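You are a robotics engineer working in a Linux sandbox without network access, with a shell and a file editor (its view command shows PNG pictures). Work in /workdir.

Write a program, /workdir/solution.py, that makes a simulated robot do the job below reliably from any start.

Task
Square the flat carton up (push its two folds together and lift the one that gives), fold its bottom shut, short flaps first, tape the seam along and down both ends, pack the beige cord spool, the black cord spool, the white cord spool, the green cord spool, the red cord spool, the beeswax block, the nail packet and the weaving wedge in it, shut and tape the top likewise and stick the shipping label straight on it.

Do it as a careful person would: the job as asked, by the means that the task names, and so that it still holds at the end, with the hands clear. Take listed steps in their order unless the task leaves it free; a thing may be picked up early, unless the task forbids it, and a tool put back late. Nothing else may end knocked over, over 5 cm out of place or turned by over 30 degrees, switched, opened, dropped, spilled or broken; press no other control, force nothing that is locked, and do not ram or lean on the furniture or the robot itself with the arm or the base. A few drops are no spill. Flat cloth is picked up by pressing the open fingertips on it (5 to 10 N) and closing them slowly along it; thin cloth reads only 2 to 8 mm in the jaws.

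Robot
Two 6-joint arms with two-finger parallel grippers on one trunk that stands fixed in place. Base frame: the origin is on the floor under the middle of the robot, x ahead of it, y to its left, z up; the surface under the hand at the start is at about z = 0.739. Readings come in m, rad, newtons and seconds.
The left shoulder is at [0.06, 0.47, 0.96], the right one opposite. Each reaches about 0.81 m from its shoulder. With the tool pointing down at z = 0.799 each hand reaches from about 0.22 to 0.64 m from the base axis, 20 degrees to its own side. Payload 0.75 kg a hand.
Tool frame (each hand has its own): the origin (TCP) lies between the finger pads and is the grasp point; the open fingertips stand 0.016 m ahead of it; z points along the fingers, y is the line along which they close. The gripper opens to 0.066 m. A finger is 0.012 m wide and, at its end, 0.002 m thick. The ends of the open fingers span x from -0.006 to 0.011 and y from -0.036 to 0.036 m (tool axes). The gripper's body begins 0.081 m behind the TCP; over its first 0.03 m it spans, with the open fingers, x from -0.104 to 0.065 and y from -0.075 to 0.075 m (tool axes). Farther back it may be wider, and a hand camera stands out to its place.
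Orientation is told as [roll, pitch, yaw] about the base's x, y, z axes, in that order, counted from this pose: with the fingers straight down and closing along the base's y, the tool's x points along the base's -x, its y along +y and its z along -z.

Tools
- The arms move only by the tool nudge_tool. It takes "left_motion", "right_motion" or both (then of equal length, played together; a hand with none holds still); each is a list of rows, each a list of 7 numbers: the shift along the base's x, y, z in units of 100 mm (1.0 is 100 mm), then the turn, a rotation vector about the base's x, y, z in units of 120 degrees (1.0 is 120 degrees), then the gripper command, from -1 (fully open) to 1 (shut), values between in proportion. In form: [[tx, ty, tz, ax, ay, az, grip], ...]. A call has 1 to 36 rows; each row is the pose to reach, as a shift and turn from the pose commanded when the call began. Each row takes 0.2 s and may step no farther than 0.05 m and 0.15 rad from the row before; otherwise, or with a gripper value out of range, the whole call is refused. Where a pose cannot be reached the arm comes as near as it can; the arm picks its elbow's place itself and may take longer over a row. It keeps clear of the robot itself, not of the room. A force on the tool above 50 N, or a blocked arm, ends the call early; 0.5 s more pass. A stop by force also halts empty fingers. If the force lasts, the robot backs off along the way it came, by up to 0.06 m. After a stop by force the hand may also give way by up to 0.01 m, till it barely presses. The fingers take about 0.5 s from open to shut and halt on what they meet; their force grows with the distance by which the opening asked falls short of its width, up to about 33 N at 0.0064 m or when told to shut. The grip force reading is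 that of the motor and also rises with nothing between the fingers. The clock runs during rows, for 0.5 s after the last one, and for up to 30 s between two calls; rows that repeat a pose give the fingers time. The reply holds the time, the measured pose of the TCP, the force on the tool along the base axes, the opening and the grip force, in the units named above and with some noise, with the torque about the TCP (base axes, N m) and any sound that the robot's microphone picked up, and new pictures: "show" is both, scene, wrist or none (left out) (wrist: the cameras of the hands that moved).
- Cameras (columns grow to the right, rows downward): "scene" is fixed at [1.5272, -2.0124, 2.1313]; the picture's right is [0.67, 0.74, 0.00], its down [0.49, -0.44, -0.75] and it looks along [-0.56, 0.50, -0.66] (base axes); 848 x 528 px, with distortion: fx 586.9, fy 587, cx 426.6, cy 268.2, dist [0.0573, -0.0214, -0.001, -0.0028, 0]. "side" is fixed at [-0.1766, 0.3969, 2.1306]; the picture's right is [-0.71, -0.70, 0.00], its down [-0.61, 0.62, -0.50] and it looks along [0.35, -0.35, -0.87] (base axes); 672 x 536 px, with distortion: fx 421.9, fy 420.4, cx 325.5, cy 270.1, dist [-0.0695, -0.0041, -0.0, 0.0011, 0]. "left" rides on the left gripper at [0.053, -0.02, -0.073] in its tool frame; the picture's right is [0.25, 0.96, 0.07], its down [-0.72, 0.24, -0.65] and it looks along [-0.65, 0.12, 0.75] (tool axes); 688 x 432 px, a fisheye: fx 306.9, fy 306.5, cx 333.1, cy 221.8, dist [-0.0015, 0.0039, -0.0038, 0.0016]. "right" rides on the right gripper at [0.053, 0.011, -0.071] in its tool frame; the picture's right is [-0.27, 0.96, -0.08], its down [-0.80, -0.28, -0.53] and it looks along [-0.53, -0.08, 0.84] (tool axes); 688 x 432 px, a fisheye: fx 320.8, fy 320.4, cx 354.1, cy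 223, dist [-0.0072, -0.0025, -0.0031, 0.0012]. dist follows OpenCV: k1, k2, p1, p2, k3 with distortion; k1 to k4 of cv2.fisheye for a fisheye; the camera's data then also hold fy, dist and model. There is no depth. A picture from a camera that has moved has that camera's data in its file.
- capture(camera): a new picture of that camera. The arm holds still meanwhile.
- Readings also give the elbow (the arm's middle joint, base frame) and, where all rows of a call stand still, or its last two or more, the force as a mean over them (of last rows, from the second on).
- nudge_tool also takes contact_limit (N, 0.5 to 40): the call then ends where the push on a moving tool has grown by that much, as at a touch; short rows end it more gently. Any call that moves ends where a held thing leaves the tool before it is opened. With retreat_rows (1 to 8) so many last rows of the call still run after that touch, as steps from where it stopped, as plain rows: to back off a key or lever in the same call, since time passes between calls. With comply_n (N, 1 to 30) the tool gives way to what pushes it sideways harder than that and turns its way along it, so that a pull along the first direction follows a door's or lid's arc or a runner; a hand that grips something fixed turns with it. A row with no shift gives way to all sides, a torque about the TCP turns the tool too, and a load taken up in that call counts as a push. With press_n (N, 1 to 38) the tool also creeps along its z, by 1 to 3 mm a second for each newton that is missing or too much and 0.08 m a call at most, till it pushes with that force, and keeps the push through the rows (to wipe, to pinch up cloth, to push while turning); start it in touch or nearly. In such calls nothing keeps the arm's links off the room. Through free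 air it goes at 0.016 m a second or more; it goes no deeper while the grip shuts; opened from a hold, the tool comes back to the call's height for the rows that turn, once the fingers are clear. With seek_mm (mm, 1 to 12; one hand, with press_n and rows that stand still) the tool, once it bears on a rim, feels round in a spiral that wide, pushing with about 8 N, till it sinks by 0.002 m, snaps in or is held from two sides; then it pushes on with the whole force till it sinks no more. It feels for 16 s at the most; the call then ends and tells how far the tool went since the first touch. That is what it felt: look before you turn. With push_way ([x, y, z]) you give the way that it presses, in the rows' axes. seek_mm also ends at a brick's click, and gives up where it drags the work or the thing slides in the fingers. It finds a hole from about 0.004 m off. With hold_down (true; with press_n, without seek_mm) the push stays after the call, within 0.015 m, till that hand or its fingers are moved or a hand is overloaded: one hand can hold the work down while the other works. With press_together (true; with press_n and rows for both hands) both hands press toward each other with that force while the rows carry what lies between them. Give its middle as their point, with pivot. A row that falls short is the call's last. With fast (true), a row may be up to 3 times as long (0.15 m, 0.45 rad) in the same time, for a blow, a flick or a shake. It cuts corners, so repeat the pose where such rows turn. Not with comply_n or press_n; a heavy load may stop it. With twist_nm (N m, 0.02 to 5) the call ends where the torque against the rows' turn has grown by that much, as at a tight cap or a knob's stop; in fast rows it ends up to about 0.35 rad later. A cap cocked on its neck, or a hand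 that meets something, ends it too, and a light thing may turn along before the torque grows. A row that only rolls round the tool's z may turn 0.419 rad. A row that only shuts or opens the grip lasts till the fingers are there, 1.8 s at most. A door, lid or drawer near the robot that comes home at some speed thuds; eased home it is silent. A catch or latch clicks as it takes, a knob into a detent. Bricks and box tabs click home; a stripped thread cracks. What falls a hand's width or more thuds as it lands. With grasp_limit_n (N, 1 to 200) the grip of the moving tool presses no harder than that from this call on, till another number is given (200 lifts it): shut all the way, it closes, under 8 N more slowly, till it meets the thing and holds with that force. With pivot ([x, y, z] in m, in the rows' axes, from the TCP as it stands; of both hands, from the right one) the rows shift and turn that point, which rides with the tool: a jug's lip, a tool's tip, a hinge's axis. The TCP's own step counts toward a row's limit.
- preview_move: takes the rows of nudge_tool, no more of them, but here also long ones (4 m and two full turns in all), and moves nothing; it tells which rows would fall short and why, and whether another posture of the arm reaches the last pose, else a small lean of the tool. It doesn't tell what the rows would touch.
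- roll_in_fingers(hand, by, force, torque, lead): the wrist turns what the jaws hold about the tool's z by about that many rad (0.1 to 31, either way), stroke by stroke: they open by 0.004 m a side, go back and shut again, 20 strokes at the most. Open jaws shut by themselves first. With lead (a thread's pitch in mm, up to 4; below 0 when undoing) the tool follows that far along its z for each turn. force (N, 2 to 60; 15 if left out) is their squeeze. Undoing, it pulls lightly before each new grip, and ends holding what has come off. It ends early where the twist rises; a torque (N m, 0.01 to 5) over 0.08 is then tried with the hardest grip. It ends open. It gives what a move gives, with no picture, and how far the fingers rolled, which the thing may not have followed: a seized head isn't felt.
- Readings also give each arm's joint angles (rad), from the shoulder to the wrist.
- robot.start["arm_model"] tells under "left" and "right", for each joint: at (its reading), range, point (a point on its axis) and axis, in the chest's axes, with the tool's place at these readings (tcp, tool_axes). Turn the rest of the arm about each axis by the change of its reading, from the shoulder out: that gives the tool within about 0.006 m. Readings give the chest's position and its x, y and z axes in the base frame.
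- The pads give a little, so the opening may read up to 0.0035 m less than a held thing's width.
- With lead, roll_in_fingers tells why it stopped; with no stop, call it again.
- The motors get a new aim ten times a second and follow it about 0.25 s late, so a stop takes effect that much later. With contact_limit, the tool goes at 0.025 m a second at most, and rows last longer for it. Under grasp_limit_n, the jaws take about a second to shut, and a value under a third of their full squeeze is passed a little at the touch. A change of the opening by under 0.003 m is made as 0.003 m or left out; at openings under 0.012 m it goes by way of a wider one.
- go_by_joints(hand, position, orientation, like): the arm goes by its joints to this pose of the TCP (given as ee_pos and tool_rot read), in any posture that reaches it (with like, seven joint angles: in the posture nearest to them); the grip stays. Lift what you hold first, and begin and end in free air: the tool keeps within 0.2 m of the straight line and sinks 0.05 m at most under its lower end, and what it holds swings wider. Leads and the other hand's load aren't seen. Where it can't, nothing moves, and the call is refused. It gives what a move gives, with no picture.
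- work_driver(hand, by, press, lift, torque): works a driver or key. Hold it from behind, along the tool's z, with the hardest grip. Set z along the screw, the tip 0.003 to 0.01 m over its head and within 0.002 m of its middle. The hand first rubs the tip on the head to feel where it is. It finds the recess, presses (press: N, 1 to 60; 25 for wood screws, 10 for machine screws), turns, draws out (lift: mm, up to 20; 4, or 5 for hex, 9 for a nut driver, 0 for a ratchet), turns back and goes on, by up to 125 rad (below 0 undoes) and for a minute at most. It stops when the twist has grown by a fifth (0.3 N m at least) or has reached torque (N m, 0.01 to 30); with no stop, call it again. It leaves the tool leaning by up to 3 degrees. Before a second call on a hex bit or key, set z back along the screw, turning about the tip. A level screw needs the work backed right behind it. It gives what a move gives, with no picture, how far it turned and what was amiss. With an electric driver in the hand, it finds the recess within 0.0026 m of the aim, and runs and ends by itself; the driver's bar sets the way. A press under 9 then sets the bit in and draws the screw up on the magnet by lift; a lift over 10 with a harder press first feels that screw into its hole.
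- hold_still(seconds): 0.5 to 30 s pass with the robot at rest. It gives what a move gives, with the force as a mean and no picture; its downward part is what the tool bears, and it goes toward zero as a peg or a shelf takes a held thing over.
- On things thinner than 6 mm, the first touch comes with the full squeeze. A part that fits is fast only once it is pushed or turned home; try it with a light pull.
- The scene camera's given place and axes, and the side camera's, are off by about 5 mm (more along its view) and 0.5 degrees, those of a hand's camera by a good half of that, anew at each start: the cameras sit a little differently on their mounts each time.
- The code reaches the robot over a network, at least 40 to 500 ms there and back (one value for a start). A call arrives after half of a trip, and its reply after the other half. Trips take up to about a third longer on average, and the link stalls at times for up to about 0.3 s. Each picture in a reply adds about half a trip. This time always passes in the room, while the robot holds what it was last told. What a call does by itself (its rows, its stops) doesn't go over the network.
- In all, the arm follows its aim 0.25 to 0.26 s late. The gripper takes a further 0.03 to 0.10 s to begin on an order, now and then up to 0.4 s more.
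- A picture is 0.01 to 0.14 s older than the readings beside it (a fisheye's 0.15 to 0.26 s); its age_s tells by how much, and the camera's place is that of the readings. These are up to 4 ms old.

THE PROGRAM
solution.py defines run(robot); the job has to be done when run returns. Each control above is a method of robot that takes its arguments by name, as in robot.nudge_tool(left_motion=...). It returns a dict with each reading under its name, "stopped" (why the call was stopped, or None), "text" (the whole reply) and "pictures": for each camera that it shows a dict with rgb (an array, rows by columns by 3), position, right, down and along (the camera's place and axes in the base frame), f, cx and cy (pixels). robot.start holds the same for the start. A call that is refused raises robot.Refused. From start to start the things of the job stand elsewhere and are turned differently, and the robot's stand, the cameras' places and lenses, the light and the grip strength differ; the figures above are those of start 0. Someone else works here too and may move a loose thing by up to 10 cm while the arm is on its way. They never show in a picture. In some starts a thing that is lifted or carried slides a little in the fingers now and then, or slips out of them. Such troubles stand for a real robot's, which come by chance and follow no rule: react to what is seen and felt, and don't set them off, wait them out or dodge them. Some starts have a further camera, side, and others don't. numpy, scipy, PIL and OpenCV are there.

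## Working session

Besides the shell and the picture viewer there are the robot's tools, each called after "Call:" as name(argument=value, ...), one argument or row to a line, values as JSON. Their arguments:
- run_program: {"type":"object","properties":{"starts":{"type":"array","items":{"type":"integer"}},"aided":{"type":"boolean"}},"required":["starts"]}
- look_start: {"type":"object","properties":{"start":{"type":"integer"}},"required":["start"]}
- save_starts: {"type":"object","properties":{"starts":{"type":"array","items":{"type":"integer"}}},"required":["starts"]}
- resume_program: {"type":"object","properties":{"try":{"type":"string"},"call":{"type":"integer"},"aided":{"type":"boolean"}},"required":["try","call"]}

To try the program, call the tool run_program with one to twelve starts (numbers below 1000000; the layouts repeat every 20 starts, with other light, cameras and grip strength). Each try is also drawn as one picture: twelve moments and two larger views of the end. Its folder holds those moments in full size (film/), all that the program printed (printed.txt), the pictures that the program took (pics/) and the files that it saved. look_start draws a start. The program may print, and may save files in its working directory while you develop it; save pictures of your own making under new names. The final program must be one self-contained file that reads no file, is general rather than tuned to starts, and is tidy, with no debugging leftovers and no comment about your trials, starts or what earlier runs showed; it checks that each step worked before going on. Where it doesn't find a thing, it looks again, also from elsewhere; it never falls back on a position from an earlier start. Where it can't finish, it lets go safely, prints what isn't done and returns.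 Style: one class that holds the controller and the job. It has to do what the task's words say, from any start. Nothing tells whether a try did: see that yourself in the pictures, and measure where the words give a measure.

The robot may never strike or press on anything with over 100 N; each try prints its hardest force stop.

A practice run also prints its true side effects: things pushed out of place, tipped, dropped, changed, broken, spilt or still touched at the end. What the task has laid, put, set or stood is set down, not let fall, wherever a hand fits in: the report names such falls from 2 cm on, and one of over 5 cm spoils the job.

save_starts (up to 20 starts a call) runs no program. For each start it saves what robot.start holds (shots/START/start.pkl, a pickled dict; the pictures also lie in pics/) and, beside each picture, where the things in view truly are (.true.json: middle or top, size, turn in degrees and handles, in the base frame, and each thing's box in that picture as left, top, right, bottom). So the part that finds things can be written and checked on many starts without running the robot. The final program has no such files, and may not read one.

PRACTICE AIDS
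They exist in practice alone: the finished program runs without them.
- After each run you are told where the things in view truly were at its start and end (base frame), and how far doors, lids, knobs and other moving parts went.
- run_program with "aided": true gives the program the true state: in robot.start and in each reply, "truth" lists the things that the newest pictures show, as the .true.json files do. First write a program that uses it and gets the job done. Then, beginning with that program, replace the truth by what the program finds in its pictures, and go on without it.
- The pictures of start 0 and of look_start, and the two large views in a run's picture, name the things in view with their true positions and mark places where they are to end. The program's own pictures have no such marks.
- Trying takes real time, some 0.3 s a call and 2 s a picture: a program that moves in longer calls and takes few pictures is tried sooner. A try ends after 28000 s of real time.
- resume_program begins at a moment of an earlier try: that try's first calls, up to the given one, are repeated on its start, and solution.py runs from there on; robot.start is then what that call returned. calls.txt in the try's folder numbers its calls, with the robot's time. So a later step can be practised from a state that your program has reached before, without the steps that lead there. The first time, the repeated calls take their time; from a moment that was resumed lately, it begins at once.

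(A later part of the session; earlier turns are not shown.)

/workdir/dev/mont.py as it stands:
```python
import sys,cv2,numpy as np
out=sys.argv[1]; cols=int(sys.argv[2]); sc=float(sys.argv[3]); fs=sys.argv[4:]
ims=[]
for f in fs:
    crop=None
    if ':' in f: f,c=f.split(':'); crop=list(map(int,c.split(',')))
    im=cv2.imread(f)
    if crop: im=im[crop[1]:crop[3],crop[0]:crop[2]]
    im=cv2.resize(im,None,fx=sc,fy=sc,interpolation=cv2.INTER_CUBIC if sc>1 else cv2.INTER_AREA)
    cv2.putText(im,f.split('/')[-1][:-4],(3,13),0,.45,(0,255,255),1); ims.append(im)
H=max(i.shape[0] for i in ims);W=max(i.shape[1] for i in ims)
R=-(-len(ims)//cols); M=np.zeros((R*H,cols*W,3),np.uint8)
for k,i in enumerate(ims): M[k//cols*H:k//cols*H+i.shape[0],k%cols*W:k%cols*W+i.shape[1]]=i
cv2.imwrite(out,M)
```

View /workdir/pics/a.png

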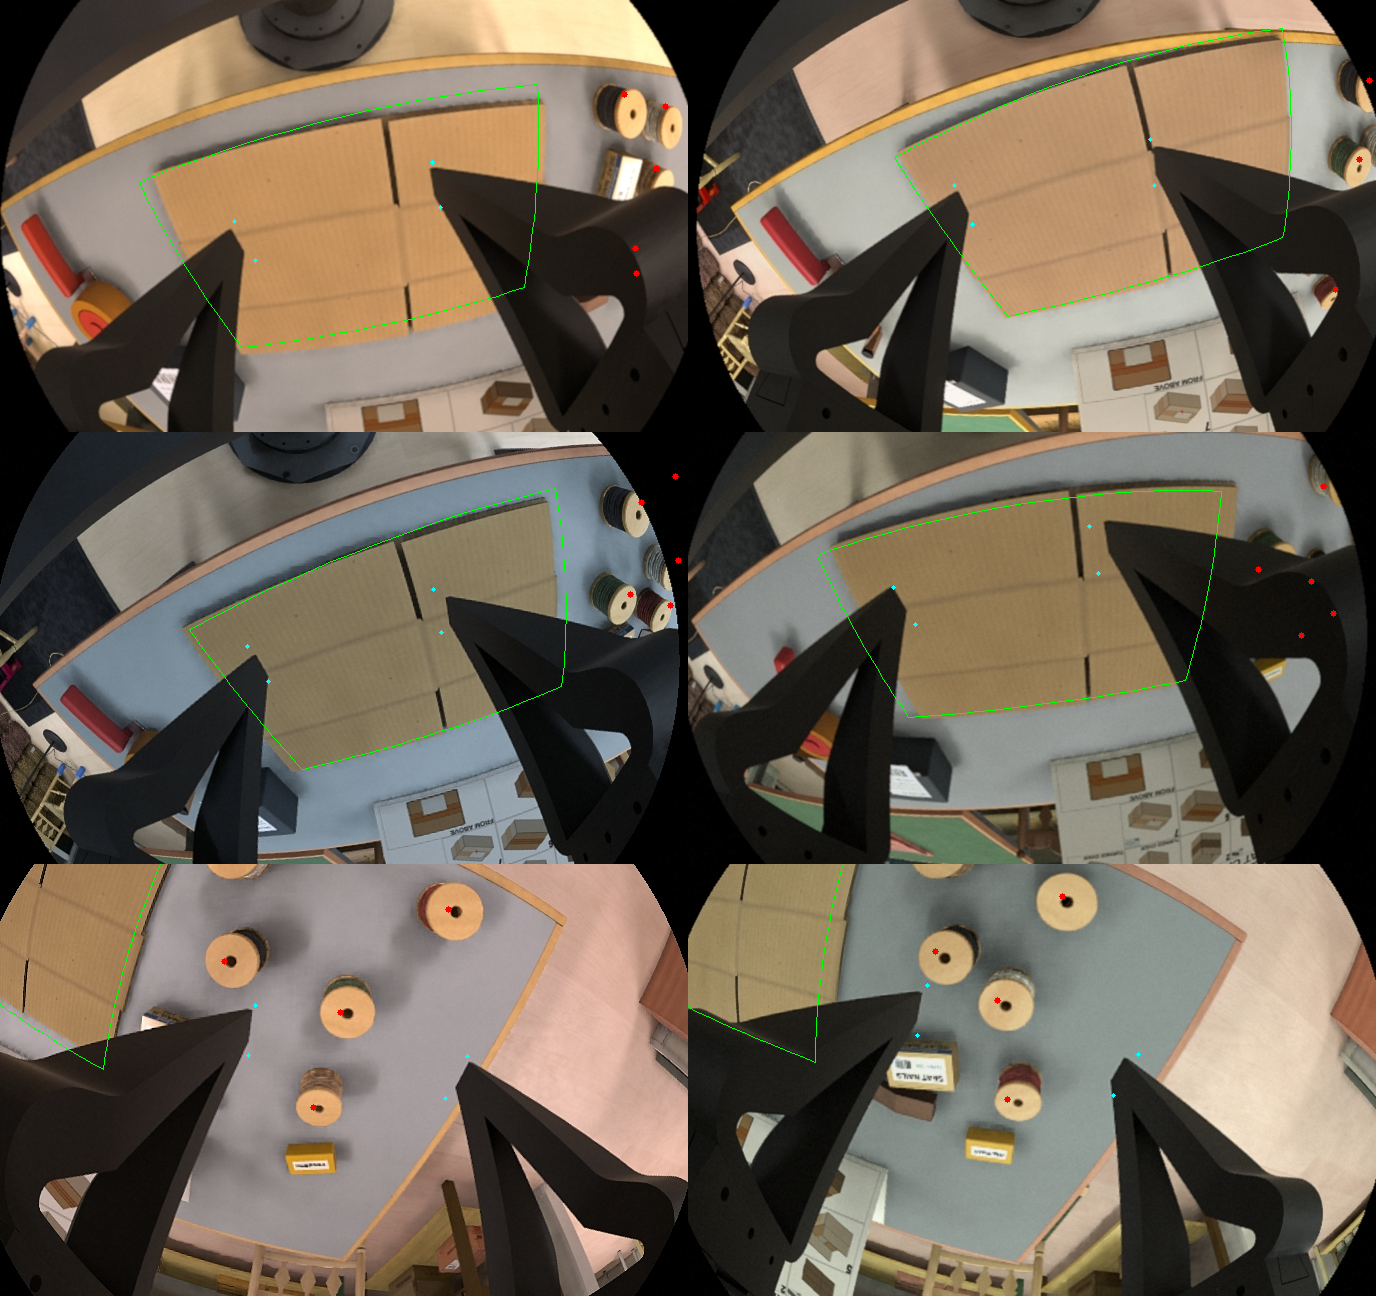

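```bash
cd /workdir; cat > dev/base1.py <<'E'
import numpy as np, cv2, pickle, os, time
from scipy.spatial.transform import Rotation as Rot
np.set_printoptions(precision=3,suppress=True,linewidth=200)
DOWN=np.diag([-1.,1.,-1.])
Z=np.array([0,0,1.])
def unit(v): v=np.asarray(v,float); return v/np.linalg.norm(v)
def rpy(r,p,y): return Rot.from_euler('xyz',[r,p,y],degrees=True).as_matrix()@DOWN
def rot(ax,deg): return Rot.from_rotvec(unit(ax)*np.radians(deg)).as_matrix()
def frame(z,y):
    z=unit(z); y=np.asarray(y,float); y=unit(y-z*(y@z)); return np.stack([np.cross(y,z),y,z],1)
class B:
    def __init__(s,robot):
        s.r=robot; s.o=robot.start; s.cmd={}; s.g={}; s.log=[]; s.t0=time.time(); s.n=0
        for h in('left','right'):
            s.cmd[h]=s.pose(h); gap=s.o[h+'_finger_gap']
            s.g[h]=1 if s.o[h+'_finger_force']>5 or gap<.003 else float(np.clip(1-2*gap/.066,-1,1))
    def pose(s,h,o=None):
        o=o or s.o
        return np.array(o[h+'_ee_pos']),Rot.from_euler('xyz',o[h+'_tool_rot']).as_matrix()@DOWN
    def move(s,step=0.04,turn=.14,hold=0,**kw):
        goals={h:kw.pop(h) for h in ('left','right') if h in kw}
        goals={h:(g if isinstance(g,list) else [g]) for h,g in goals.items()}
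        path={h:[] for h in goals}; last=dict(s.cmd)
        for k in range(max(map(len,goals.values()))):
            n=1
            for h,g in goals.items():
                p0,R0=last[h]; g=g[min(k,len(g)-1)]
                n=max(n,int(np.ceil(np.linalg.norm(g[0]-p0)/step)),int(np.ceil(Rot.from_matrix(g[1]@R0.T).magnitude()/turn)))
            for h,g in goals.items():
                p0,R0=last[h]; g=g[min(k,len(g)-1)]
                if len(g)>2: s.g[h]=g[2]
                w=Rot.from_matrix(g[1]@R0.T).as_rotvec()
                path[h]+=[(p0+(g[0]-p0)*i/n,Rot.from_rotvec(w*i/n).as_matrix()@R0,s.g[h]) for i in range(1,n+1)]
                last[h]=(np.array(g[0],float),g[1])
        for h in path: path[h]+=[path[h][-1]]*hold
        N=len(path[h])
        for a in range(0,N,36):
            args={}
            for h in path:
                p0,R0=s.cmd[h]
                args[h+'_motion']=[list((p-p0)*10)+list(Rot.from_matrix(R@R0.T).as_rotvec()/np.radians(120))+[g] for p,R,g in path[h][a:a+36]]
                s.cmd[h]=path[h][a:a+36][-1][:2]
            s.o=s.r.nudge_tool(**args,**kw); s.n+=1
            for h in goals: s.say(h)
            if s.o['stopped']:
                print('STOP',s.o['stopped'])
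                for h in goals: s.cmd[h]=s.pose(h)
                break
        s.extra()
        return s.o
    def extra(s):
        for l in s.o['text'].split('\n'):
            if not l.startswith(('left_','right_','time','chest','left joints allow','right joints allow')): print('   TEXT:',l)
    def say(s,h):
        p,R=s.pose(h)
        print('#%d'%s.n,h[0],'t%.0f/%.0f'%(s.o['time'],time.time()-s.t0),p,'e',((p-s.cmd[h][0])*1000).round(0),np.degrees(Rot.from_matrix(R@s.cmd[h][1].T).as_rotvec()).round(1),'F',s.o[h+'_wrist_force'],'gap',s.o[h+'_finger_gap'],'q',np.array(s.o[h+'_joint angles'])[[0,1,3,4,5,6]].round(2))
    def jump(s,h,p,R,**kw):
        s.o=s.r.go_by_joints(hand=h,position=list(p),orientation=list(Rot.from_matrix(R@DOWN).as_euler('xyz')),**kw); s.n+=1
        s.cmd[h]=(np.array(p,float),R); s.say(h); s.extra()
    def grip(s,h,g,hold=3,**kw): return s.move(**{h:(*s.cmd[h],g)},hold=hold,**kw)
    def shift(s,h,d,**kw): return s.move(**{h:(s.cmd[h][0]+d,s.cmd[h][1])},**kw)
    def wait(s,t): s.o=s.r.hold_still(seconds=t); s.n+=1; s.extra()
    def cap(s,c):
        o=s.r.capture(camera=c); s.n+=1
        s.log.append((c,{k:v for k,v in s.o.items() if k!='pictures'},o))
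        return o
    def truth(s,o=None,show=True):
        o=o or s.o
        T={t['name'].replace('flat carton ',''):t for t in o.get('truth') or []}
        if show:
            c=T.get('flat carton',{})
            print('   TRUTH',c.get('centre'),c.get('yaw'),c.get('tilt'),{n.replace(' flap','').replace('bottom','B').replace('top','T'):t['now'] for n,t in T.items() if 'now' in t and t['now']})
        return T
    def save(s): pickle.dump(s.log,open('log.pkl','wb'))
E
cat > dev/e1.py <<'E'
def run(robot):
    b=B(robot)
    c=np.array([.435,.100,.739]); v=unit([.015,.29,0]); u=np.array([v[1],-v[0],0])
    A=c+.12*v; Bp=c-.12*v; C=c-.29*v
    RL=frame(-Z-0.3*v,u*1.0); RR=frame(-Z+1.0*v,-u)
    print(RL,RR)
    b.move(left=(A+.02*v+.06*Z,RL,-1),right=(C-.03*v+.06*Z,RR,-1))
    b.truth(); b.truth(b.cap('side'))
    print(robot.preview_move(right_motion=[[0,0,.1,0,0,0,-1],[3,3,.1,0,0,0,-1]])['text'])
    b.shift('left',-.06*Z,contact_limit=4); b.truth()
    b.shift('left',.002*Z); 
    b.shift('right',-.06*Z,contact_limit=4)
    b.shift('right',.002*Z); 
    b.cap('left');b.cap('right')
    b.shift('left',-.015*v,step=.005)
    b.shift('right',.022*v,step=.005)
    b.cap('left');b.truth(b.cap('right'))
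    p0=b.cmd['right'][0]
    for a0,a1 in((2,10),(10,30),(30,60),(60,90),(90,105)):
        b.move(right=[(p0+.17*(v*(1-np.cos(a))+Z*(np.sin(a)-.03)),RR) for a in np.radians(np.linspace(a0,a1,6))],step=.01)
        b.truth(b.cap('side'))
    b.cap('left');b.cap('right')
    b.move(right=[(p0+.17*(v*(1-np.cos(a))+Z*(np.sin(a)-.03)),RR) for a in np.radians(np.linspace(105,80,6))],step=.01)
    b.shift('right',-.1*v+.05*Z,step=.01)
    b.truth(b.cap('side'))
    b.wait(10)
    b.truth(b.cap('right'))
    b.say('left')
E
cat dev/base1.py dev/e1.py > solution.py
```

```text
(no output)
```

Call:
run_program(
  starts=[0],
  aided=true,
)

```text
start 0: the program ran to its end; ended at 58 s after 30 calls; force stops 0; side effects: the hand isn't clear of mo wax; picture: runs/003_start0/film.png
truly, at the start (base frame, m): flat carton middle [0.435, 0.1, 0.741], turned -93.0 degrees; beige cord spool middle [0.423, 0.411, 0.761], turned -72.0 degrees; flat carton inside top [0.39, 0.102, 0.828], turned -93.0 degrees; black cord spool middle [0.318, 0.325, 0.761], turned -52.0 degrees; white cord spool middle [0.34, 0.416, 0.761], turned 34.0 degrees; green cord spool middle [0.618, 0.433, 0.761], turned 58.0 degrees; red cord spool middle [0.554, 0.403, 0.761], turned 98.0 degrees; beeswax block middle [0.501, 0.32, 0.751], turned -81.0 degrees; nail packet middle [0.411, 0.338, 0.755], turned -13.0 degrees; weaving wedge middle [0.619, 0.325, 0.749], turned -83.0 degrees; shipping label middle [0.565, -0.292, 0.814], turned -93.0 degrees; flat carton back bottom flap middle [0.332, -0.065, 0.751], turned to 0.0 degrees (shut 90.0, open 0.0); flat carton front bottom flap middle [0.341, 0.105, 0.741], turned to 0.0 degrees (shut 90.0, open 0.0); flat carton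 left bottom flap middle [0.347, 0.14, 0.748], turned to 0.0 degrees (shut 90.0, open 0.0); flat carton back wall middle [0.426, -0.07, 0.751], turned to 178.0 degrees (shut 90.0, open 0.0); flat carton left wall middle [0.436, 0.135, 0.748], turned to 2.0 degrees (shut 90.0, open 0.0)
truly, at the end (base frame, m): flat carton middle [0.467, 0.144, 0.741], turned -88.0 degrees; beige cord spool middle [0.423, 0.411, 0.761], turned -72.0 degrees; flat carton inside top [0.423, 0.142, 0.828], turned -88.0 degrees; black cord spool middle [0.318, 0.325, 0.761], turned -52.0 degrees; white cord spool middle [0.34, 0.416, 0.761], turned 34.0 degrees; green cord spool middle [0.618, 0.433, 0.761], turned 58.0 degrees; red cord spool middle [0.554, 0.403, 0.761], turned 98.0 degrees; beeswax block middle [0.501, 0.32, 0.751], turned -81.0 degrees; nail packet middle [0.411, 0.338, 0.755], turned -13.0 degrees; weaving wedge middle [0.619, 0.325, 0.749], turned -83.0 degrees; shipping label middle [0.565, -0.292, 0.814], turned -93.0 degrees; flat carton left wall middle [0.466, 0.179, 0.748], turned to 2.0 degrees (shut 90.0, open 0.0); flat carton left top flap middle [0.556, 0.182, 0.747], turned to 0.4 degrees (shut 90.0, open 0.0); flat carton left bottom flap middle [0.376, 0.176, 0.747], turned to 0.4 degrees (shut 90.0, open 0.0); flat carton front top flap middle [0.561, 0.147, 0.741], turned to -0.0 degrees (shut 90.0, open 0.0); flat carton front bottom flap middle [0.373, 0.141, 0.741], turned to -0.0 degrees (shut 90.0, open 0.0)
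truly, parts that move: flat carton back bottom flap turns from 90 (shut) to 0 (open) degrees: 0 at the start, 0 to 0 on the way, 0 at the end; flat carton front bottom flap turns from 90 (shut) to 0 (open) degrees: 0 at the start, 0 to 0 on the way, -0 at the end; flat carton left bottom flap turns from 90 (shut) to 0 (open) degrees: 0 at the start, 0 to 0.4 on the way, 0.4 at the end; flat carton back wall turns from 90 (shut) to 0 (open) degrees: 178 at the start, 178 to 178 on the way, 178 at the end; flat carton left wall turns from 90 (shut) to 0 (open) degrees: 2 at the start, 2 to 2.1 on the way, 2 at the end; flat carton left top flap turns from 90 (shut) to 0 (open) degrees: 0 at the start, 0 to 0.4 on the way, 0.4 at the end; flat carton front top flap turns from 90 (shut) to 0 (open) degrees: 0 at the start, 0 to 0 on the way, -0 at the end; flat carton right wall turns from 90 (shut) to 0 (open) degrees: 2 at the start, 2 to 2.1 on the way, 2.1 at the end
.1, -0.8, 1.4] gap 0.0661 q [ 0.29  0.67  2.01  1.39  0.76 -2.43]
#9 l t16/14 [0.438 0.228 0.759] e [-2.  1.  0.] [ 0.1 -0.2 -0. ] F [-5.0, 2.1, 2.1] gap 0.0661 q [ 0.45  0.62  1.78  0.44  0.7  -1.51]
#10 r t18/16 [ 0.416 -0.205  0.749] e [-4. -7.  8.] [-0.1  1.7  0.1] F [-3.8, -2.7, 3.0] gap 0.0661 q [ 0.34  0.68  1.98  1.4   0.74 -2.39]
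   TRUTH [0.434, 0.1, 0.741] -93.0 0 {'left wall': 2.0, 'right wall': 2.0}
#13 r t21/22 [ 0.417 -0.204  0.762] e [-3. -9. -3.] [-0.6  2.5 -0.4] F [3.1, -0.9, -5.4] gap 0.0661 q [ 0.34  0.64  1.98  1.35  0.74 -2.31]
   TRUTH [0.434, 0.101, 0.745] -93.0 2 {'left wall': 2.0, 'right wall': 2.0}
#15 r t25/27 [ 0.42  -0.191  0.815] e [ -0. -16.  -5.] [-0.9  3.3 -1.3] F [0.3, -4.8, -4.7] gap 0.0661 q [ 0.38  0.5   1.96  1.21  0.75 -2.06]
   TRUTH [0.435, 0.108, 0.76] -93.0 9 {'left wall': 2.0, 'right wall': 2.0}
#17 r t29/32 [ 0.445 -0.151  0.877] e [ 21. -38.  -7.] [-1.5  1.2 -2.3] F [-2.5, -16.3, 1.4] gap 0.0661 q [ 0.45  0.44  1.8   1.02  0.77 -1.74]
   TRUTH [0.451, 0.133, 0.777] -91.0 18 {'left wall': 2.1, 'right wall': 2.1}
#19 r t32/37 [ 0.476 -0.122  0.909] e [ 47. -94.   4.] [-1.3 -1.  -4.7] F [3.6, 1.9, -0.5] gap 0.0661 q [ 0.49  0.46  1.63  0.92  0.77 -1.55]
STOP stopped in row 9 (right hand): the arm was blocked (hand on something outside); the commanded pose is now the measured one
   TEXT: stops so far: 1
   TEXT: stopped in row 9 (right hand): the arm was blocked (hand on something outside); the commanded pose is now the measured one
   TRUTH [0.467, 0.144, 0.741] -88.0 0 {'left wall': 2.0, 'left T': 0.4, 'left B': 0.4}
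#21 r t37/41 [0.427 0.014 0.902] e [-4. -2.  2.] [ 0.1 -0.3  0.2] F [-5.5, -4.1, 1.3] gap 0.0661 q [ 0.76  0.62  1.38  0.85  0.7  -1.31]
   TEXT: stops so far: 1
   TRUTH [0.467, 0.144, 0.741] -88.0 0 {'left wall': 2.0, 'left T': 0.4, 'left B': 0.4}
#25 r t42/46 [ 0.424 -0.056  0.896] e [-2.  1. -8.] [-0.5  0.1  0.1] F [4.2, 4.3, -2.2] gap 0.0661 q [ 0.65  0.5   1.63  0.96  0.71 -1.53]
   TEXT: stops so far: 1
#26 r t45/48 [ 0.422 -0.155  0.951] e [ 0.  2. -2.] [ 0.2  0.3 -0.1] F [5.9, 2.9, -1.3] gap 0.0661 q [ 0.45  0.25  1.82  0.94  0.88 -1.62]
   TEXT: stops so far: 1
   TRUTH [0.467, 0.144, 0.741] -88.0 0 {'left wall': 2.0, 'left T': 0.4, 'left B': 0.4}
   TEXT: stops so far: 1
   TRUTH [0.467, 0.144, 0.741] -88.0 0 {'left wall': 2.0, 'left T': 0.4, 'left B': 0.4}
#29 l t57/56 [0.461 0.272 0.758] e [22. 45. -0.] [1.2 0.  7. ] F [0.3, 0.0, 0.8] gap 0.0661 q [ 0.34  0.62  1.78  0.41  0.7  -1.47]
```

```bash
cd /workdir; head -32 runs/003_start0/printed.txt | cut -c1-420; P=runs/003_start0/pics; ls $P/*.png | xargs -n1 basename | tr '\n' ' '; python3 dev/mont.py pics/a.png 3 2.2 $(for f in $(ls $P/*side.png | tail -7| head -6); do echo $f:170,200,400,400; done); python3 dev/mont.py pics/b.png 2 1 $(ls $P/*t.png | grep -v 000_| head -4)
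```

```text
[[ 0.049  0.999 -0.015]
 [ 0.957 -0.052 -0.287]
 [-0.287 -0.    -0.958]] [[-0.037 -0.999  0.037]
 [-0.706  0.052  0.706]
 [-0.707 -0.    -0.707]]
#1 l t3/2 [0.438 0.243 0.799] e [-4.  3.  0.] [-0.   1.4  0.1] F [-4.2, 1.6, 1.9] gap 0.0661 q [ 0.41  0.52  1.79  0.4   0.79 -1.48]
#1 r t3/2 [ 0.415 -0.222  0.806] e [-4. -3.  7.] [0.  1.6 0.6] F [-4.4, -0.8, 2.6] gap 0.0661 q [ 0.29  0.51  2.03  1.24  0.79 -2.23]
   TRUTH [0.435, 0.1, 0.741] -93.0 0 {'left wall': 2.0, 'back wall': 178.0}
   TRUTH [0.435, 0.1, 0.741] -93.0 0 {'left wall': 2.0, 'back wall': 178.0}
right hand would fall short: row 2 (row 2: joint 2 at its end (1 is at the shoulder); short by 0.182 m and 0.0 rad; no clear posture reaches the last pose from here)
#3 l t7/5 [0.44  0.241 0.756] e [-2.  2. 17.] [-0.3  1.3 -0.1] F [-2.5, 0.2, 2.9] gap 0.0661 q [ 0.41  0.62  1.79  0.45  0.7  -1.55]
STOP stopped in row 2 (left hand): the force on the tool changed by as much as was asked; the commanded pose now lies on the row's line, as far along as the tool got
   TEXT: stopped in row 2 (left hand): the force on the tool changed by as much as was asked; the commanded pose now lies on the row's line, as far along as the tool got
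   TRUTH [0.435, 0.1, 0.741] -93.0 0 {'left wall': 2.0, 'back wall': 178.0}
#4 l t8/7 [0.44  0.241 0.756] e [ 0.  0. -2.] [-0.  -0.1 -0. ] F [2.6, -0.3, 1.1] gap 0.0661 q [ 0.41  0.62  1.79  0.45  0.7  -1.55]
#5 r t12/9 [ 0.413 -0.223  0.748] e [-6. -3.  9.] [0.1 1.7 0.7] F [-3.3, -1.1, 2.6] gap 0.0661 q [ 0.29  0.67  2.01  1.39  0.76 -2.43]
#6 r t13/10 [ 0.413 -0.223  0.748] e [-5. -3.  7.] [0.1 1.8 0.6] F [-3.1, -0.8, 1.4] gap 0.0661 q [ 0.29  0.67  2.01  1.39  0.76 -2.43]
#9 l t16/14 [0.438 0.228 0.759] e [-2.  1.  0.] [ 0.1 -0.2 -0. ] F [-5.0, 2.1, 2.1] gap 0.0661 q [ 0.45  0.62  1.78  0.44  0.7  -1.51]
#10 r t18/16 [ 0.416 -0.205  0.749] e [-4. -7.  8.] [-0.1  1.7  0.1] F [-3.8, -2.7, 3.0] gap 0.0661 q [ 0.34  0.68  1.98  1.4   0.74 -2.39]
   TRUTH [0.434, 0.1, 0.741] -93.0 0 {'left wall': 2.0, 'right wall': 2.0}
#13 r t21/22 [ 0.417 -0.204  0.762] e [-3. -9. -3.] [-0.6  2.5 -0.4] F [3.1, -0.9, -5.4] gap 0.0661 q [ 0.34  0.64  1.98  1.35  0.74 -2.31]
   TRUTH [0.434, 0.101, 0.745] -93.0 2 {'left wall': 2.0, 'right wall': 2.0}
#15 r t25/27 [ 0.42  -0.191  0.815] e [ -0. -16.  -5.] [-0.9  3.3 -1.3] F [0.3, -4.8, -4.7] gap 0.0661 q [ 0.38  0.5   1.96  1.21  0.75 -2.06]
   TRUTH [0.435, 0.108, 0.76] -93.0 9 {'left wall': 2.0, 'right wall': 2.0}
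#17 r t29/32 [ 0.445 -0.151  0.877] e [ 21. -38.  -7.] [-1.5  1.2 -2.3] F [-2.5, -16.3, 1.4] gap 0.0661 q [ 0.45  0.44  1.8   1.02  0.77 -1.74]
   TRUTH [0.451, 0.133, 0.777] -91.0 18 {'left wall': 2.1, 'right wall': 2.1}
#19 r t32/37 [ 0.476 -0.122  0.909] e [ 47. -94.   4.] [-1.3 -1.  -4.7] F [3.6, 1.9, -0.5] gap 0.0661 q [ 0.49  0.46  1.63  0.92  0.77 -1.55]
STOP stopped in row 9 (right hand): the arm was blocked (hand on something outside); the commanded pose is now the measured one
   TEXT: stops so far: 1
   TEXT: stopped in row 9 (right hand): the arm was blocked (hand on something outside); the commanded pose is now the measured one
   TRUTH [0.467, 0.144, 0.741] -88.0 0 {'left wall': 2.0, 'left T': 0.4, 'left B': 0.4}
#21 r t37/41 [0.427 0.014 0.902] e [-4. -2.  2.] [ 0.1 -0.3  0.2] F [-5.5, -4.1, 1.3] gap 0.0661 q [ 0.76  0.62  1.38  0.85  0.7  -1.31]
000_left.png 000_right.png 000_scene.png 000_side.png 002_side.png 010_left.png 011_right.png 014_left.png 016_right.png 018_side.png 021_side.png 023_side.png 026_side.png 028_side.png 030_left.png 031_right.png 035_side.png 038_right.png 
```

View /workdir/pics/a.png

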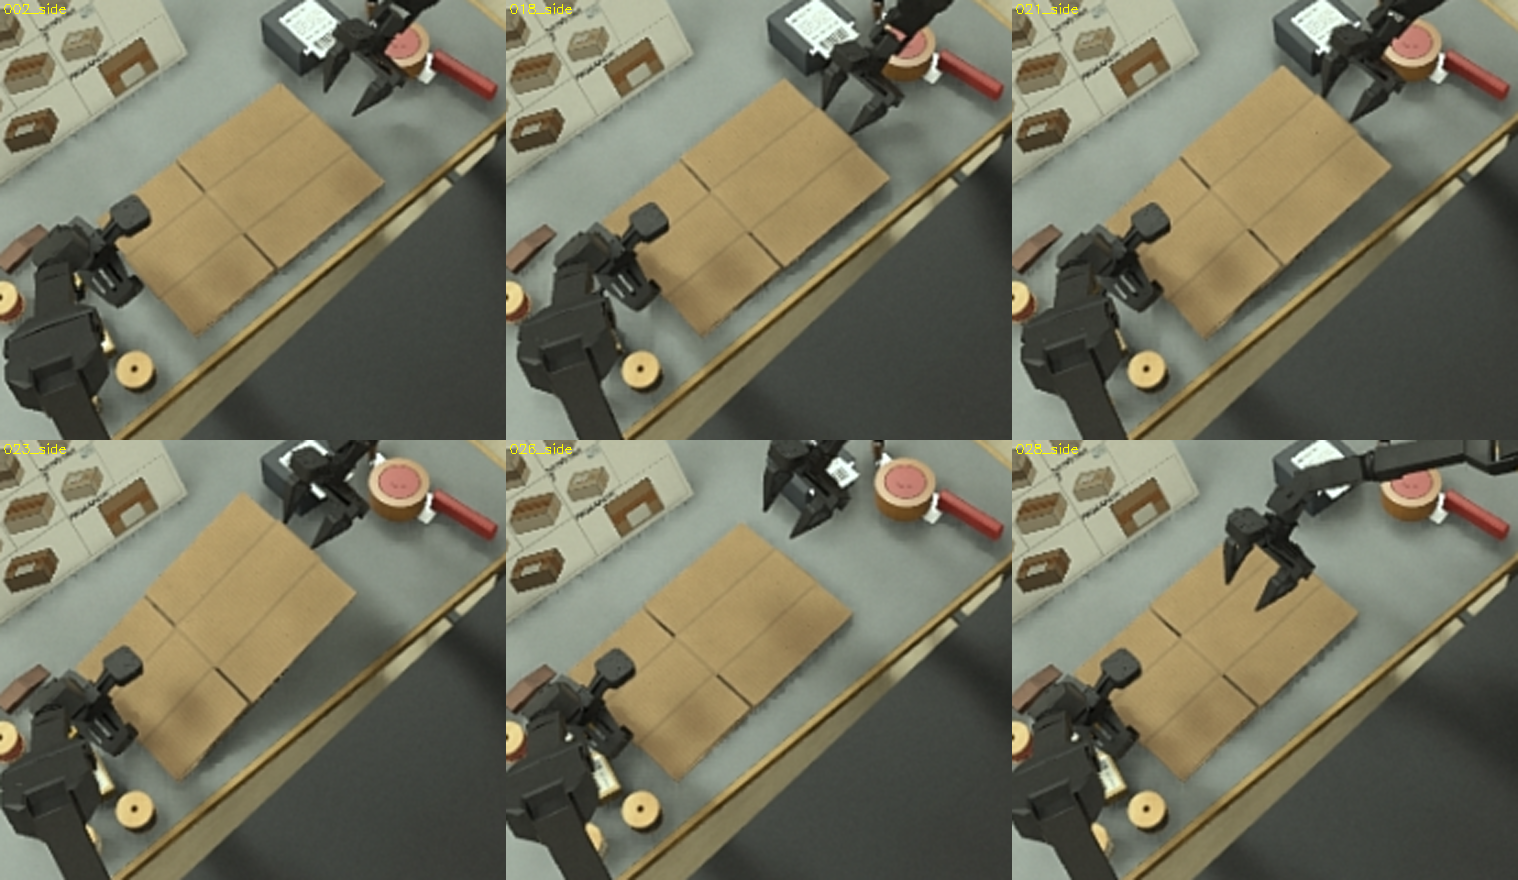

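View /workdir/pics/b.png

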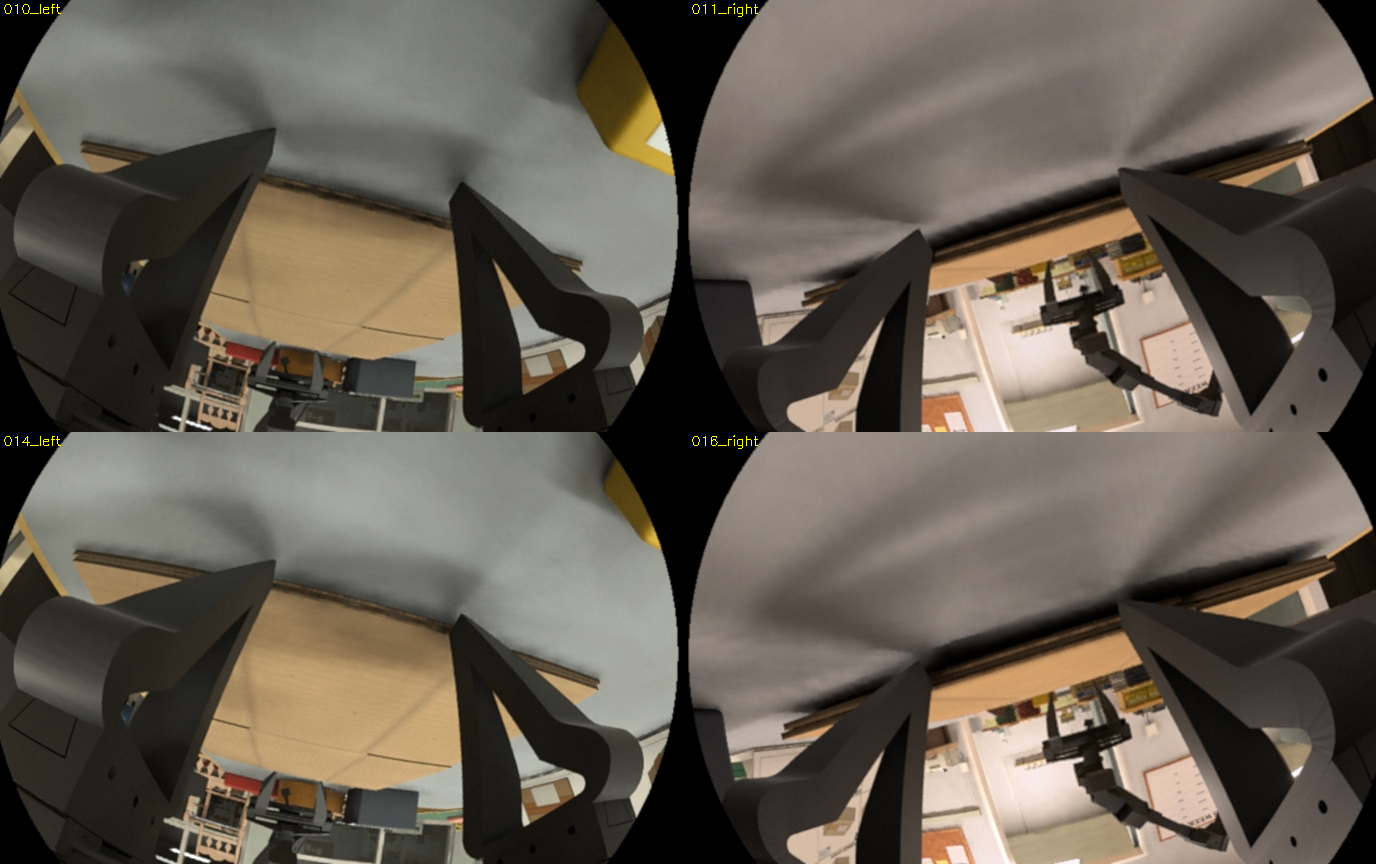

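```bash
cd /workdir
cat > dev/kin0.py <<'E'
class Kin:
    def __init__(s,m,chest):
        k=[0,1,3,4,5,6]
        s.at=np.array(m['at'])[k]; s.lim=np.array(m['range'])[k]; s.pt=np.array(m['point'])[k]+chest
        s.ax=np.array([unit(m['axis'][i]) for i in k]); s.tcp=np.array(m['tcp'])+chest; s.R=Rot.from_matrix(np.array(m['tool_axes']).T).as_matrix()
    def fk(s,q,full=False):
        R=np.eye(3); t=np.zeros(3); P=[];A=[]
        Rs=Rot.from_rotvec(s.ax*(q-s.at)[:,None]).as_matrix()
        for i in range(6):
            P.append(R@s.pt[i]+t);A.append(R@s.ax[i])
            t=R@(s.pt[i]-Rs[i]@s.pt[i])+t; R=R@Rs[i]
        p=R@s.tcp+t
        return (p,R@s.R,np.array(P),np.array(A)) if full else (p,R@s.R)
    def ik(s,p,R,q):
        q=np.array(q,float)
        for _ in range(60):
            a,b,P,A=s.fk(q,True); e=np.r_[p-a,.2*Rot.from_matrix(R@b.T).as_rotvec()]
            if np.abs(e).max()<2e-4: return q
            J=np.r_[np.cross(A,a-P).T,.2*A.T]
            d=J.T@np.linalg.solve(J@J.T+1e-5*np.eye(6),e); d*=min(1,.4/np.abs(d).max())
            q=np.clip(q+d,s.lim[:,0]+.03,s.lim[:,1]-.03); q[2]=max(q[2],.35)
        return None
def joints(o,h): return np.array(o[h+'_joint angles'])[[0,1,3,4,5,6]]
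E
cat > dev/e2.py <<'E'
def run(robot):
    b=B(robot); rng=np.random.default_rng(1)
    K={h:Kin(robot.start['arm_model'][h],robot.start['chest position']) for h in b.g}
    pickle.dump(robot.start,open('start.pkl','wb'))
    b.move(right=([.3,-.4,1.05],DOWN))
    for h,sg in(('left',1),('right',-1)):
        n=0
        while n<26:
            p=np.array([rng.uniform(.27,.55),sg*rng.uniform(-.1,.3),rng.uniform(.87,1.08)])
            R=rot(Z,-sg*rng.uniform(-20,110))@rpy(rng.uniform(-40,40),rng.uniform(-50,35),0)
            R=R@rot(Z,rng.uniform(-70,70))
            look=R@[-.45,0,.89]; to=unit(np.array([.43,.02,.74])-p-R@[.053,0,-.07])
            if look@to<.93 or R[2,2]>-.3: continue
            q=joints(b.o,h); p0,R0=b.cmd[h]; w=Rot.from_matrix(R@R0.T).as_rotvec()
            for t in np.linspace(0,1,12):
                q=K[h].ik(p0+(p-p0)*t,Rot.from_rotvec(w*t).as_matrix()@R0,q)
                if q is None or abs(q[4])<.3: q=None;break
            if q is None: continue
            b.move(**{h:(p,R)},hold=1); b.cap(h); n+=1
        b.jump(h,[.3,sg*.4,1.05],DOWN,like=[0,0,0,1.8,0,1.4,0])
    b.cap('scene')
    b.save()
E
cat dev/base1.py dev/kin0.py dev/e2.py > solution.py
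```

```text
(no output)
```

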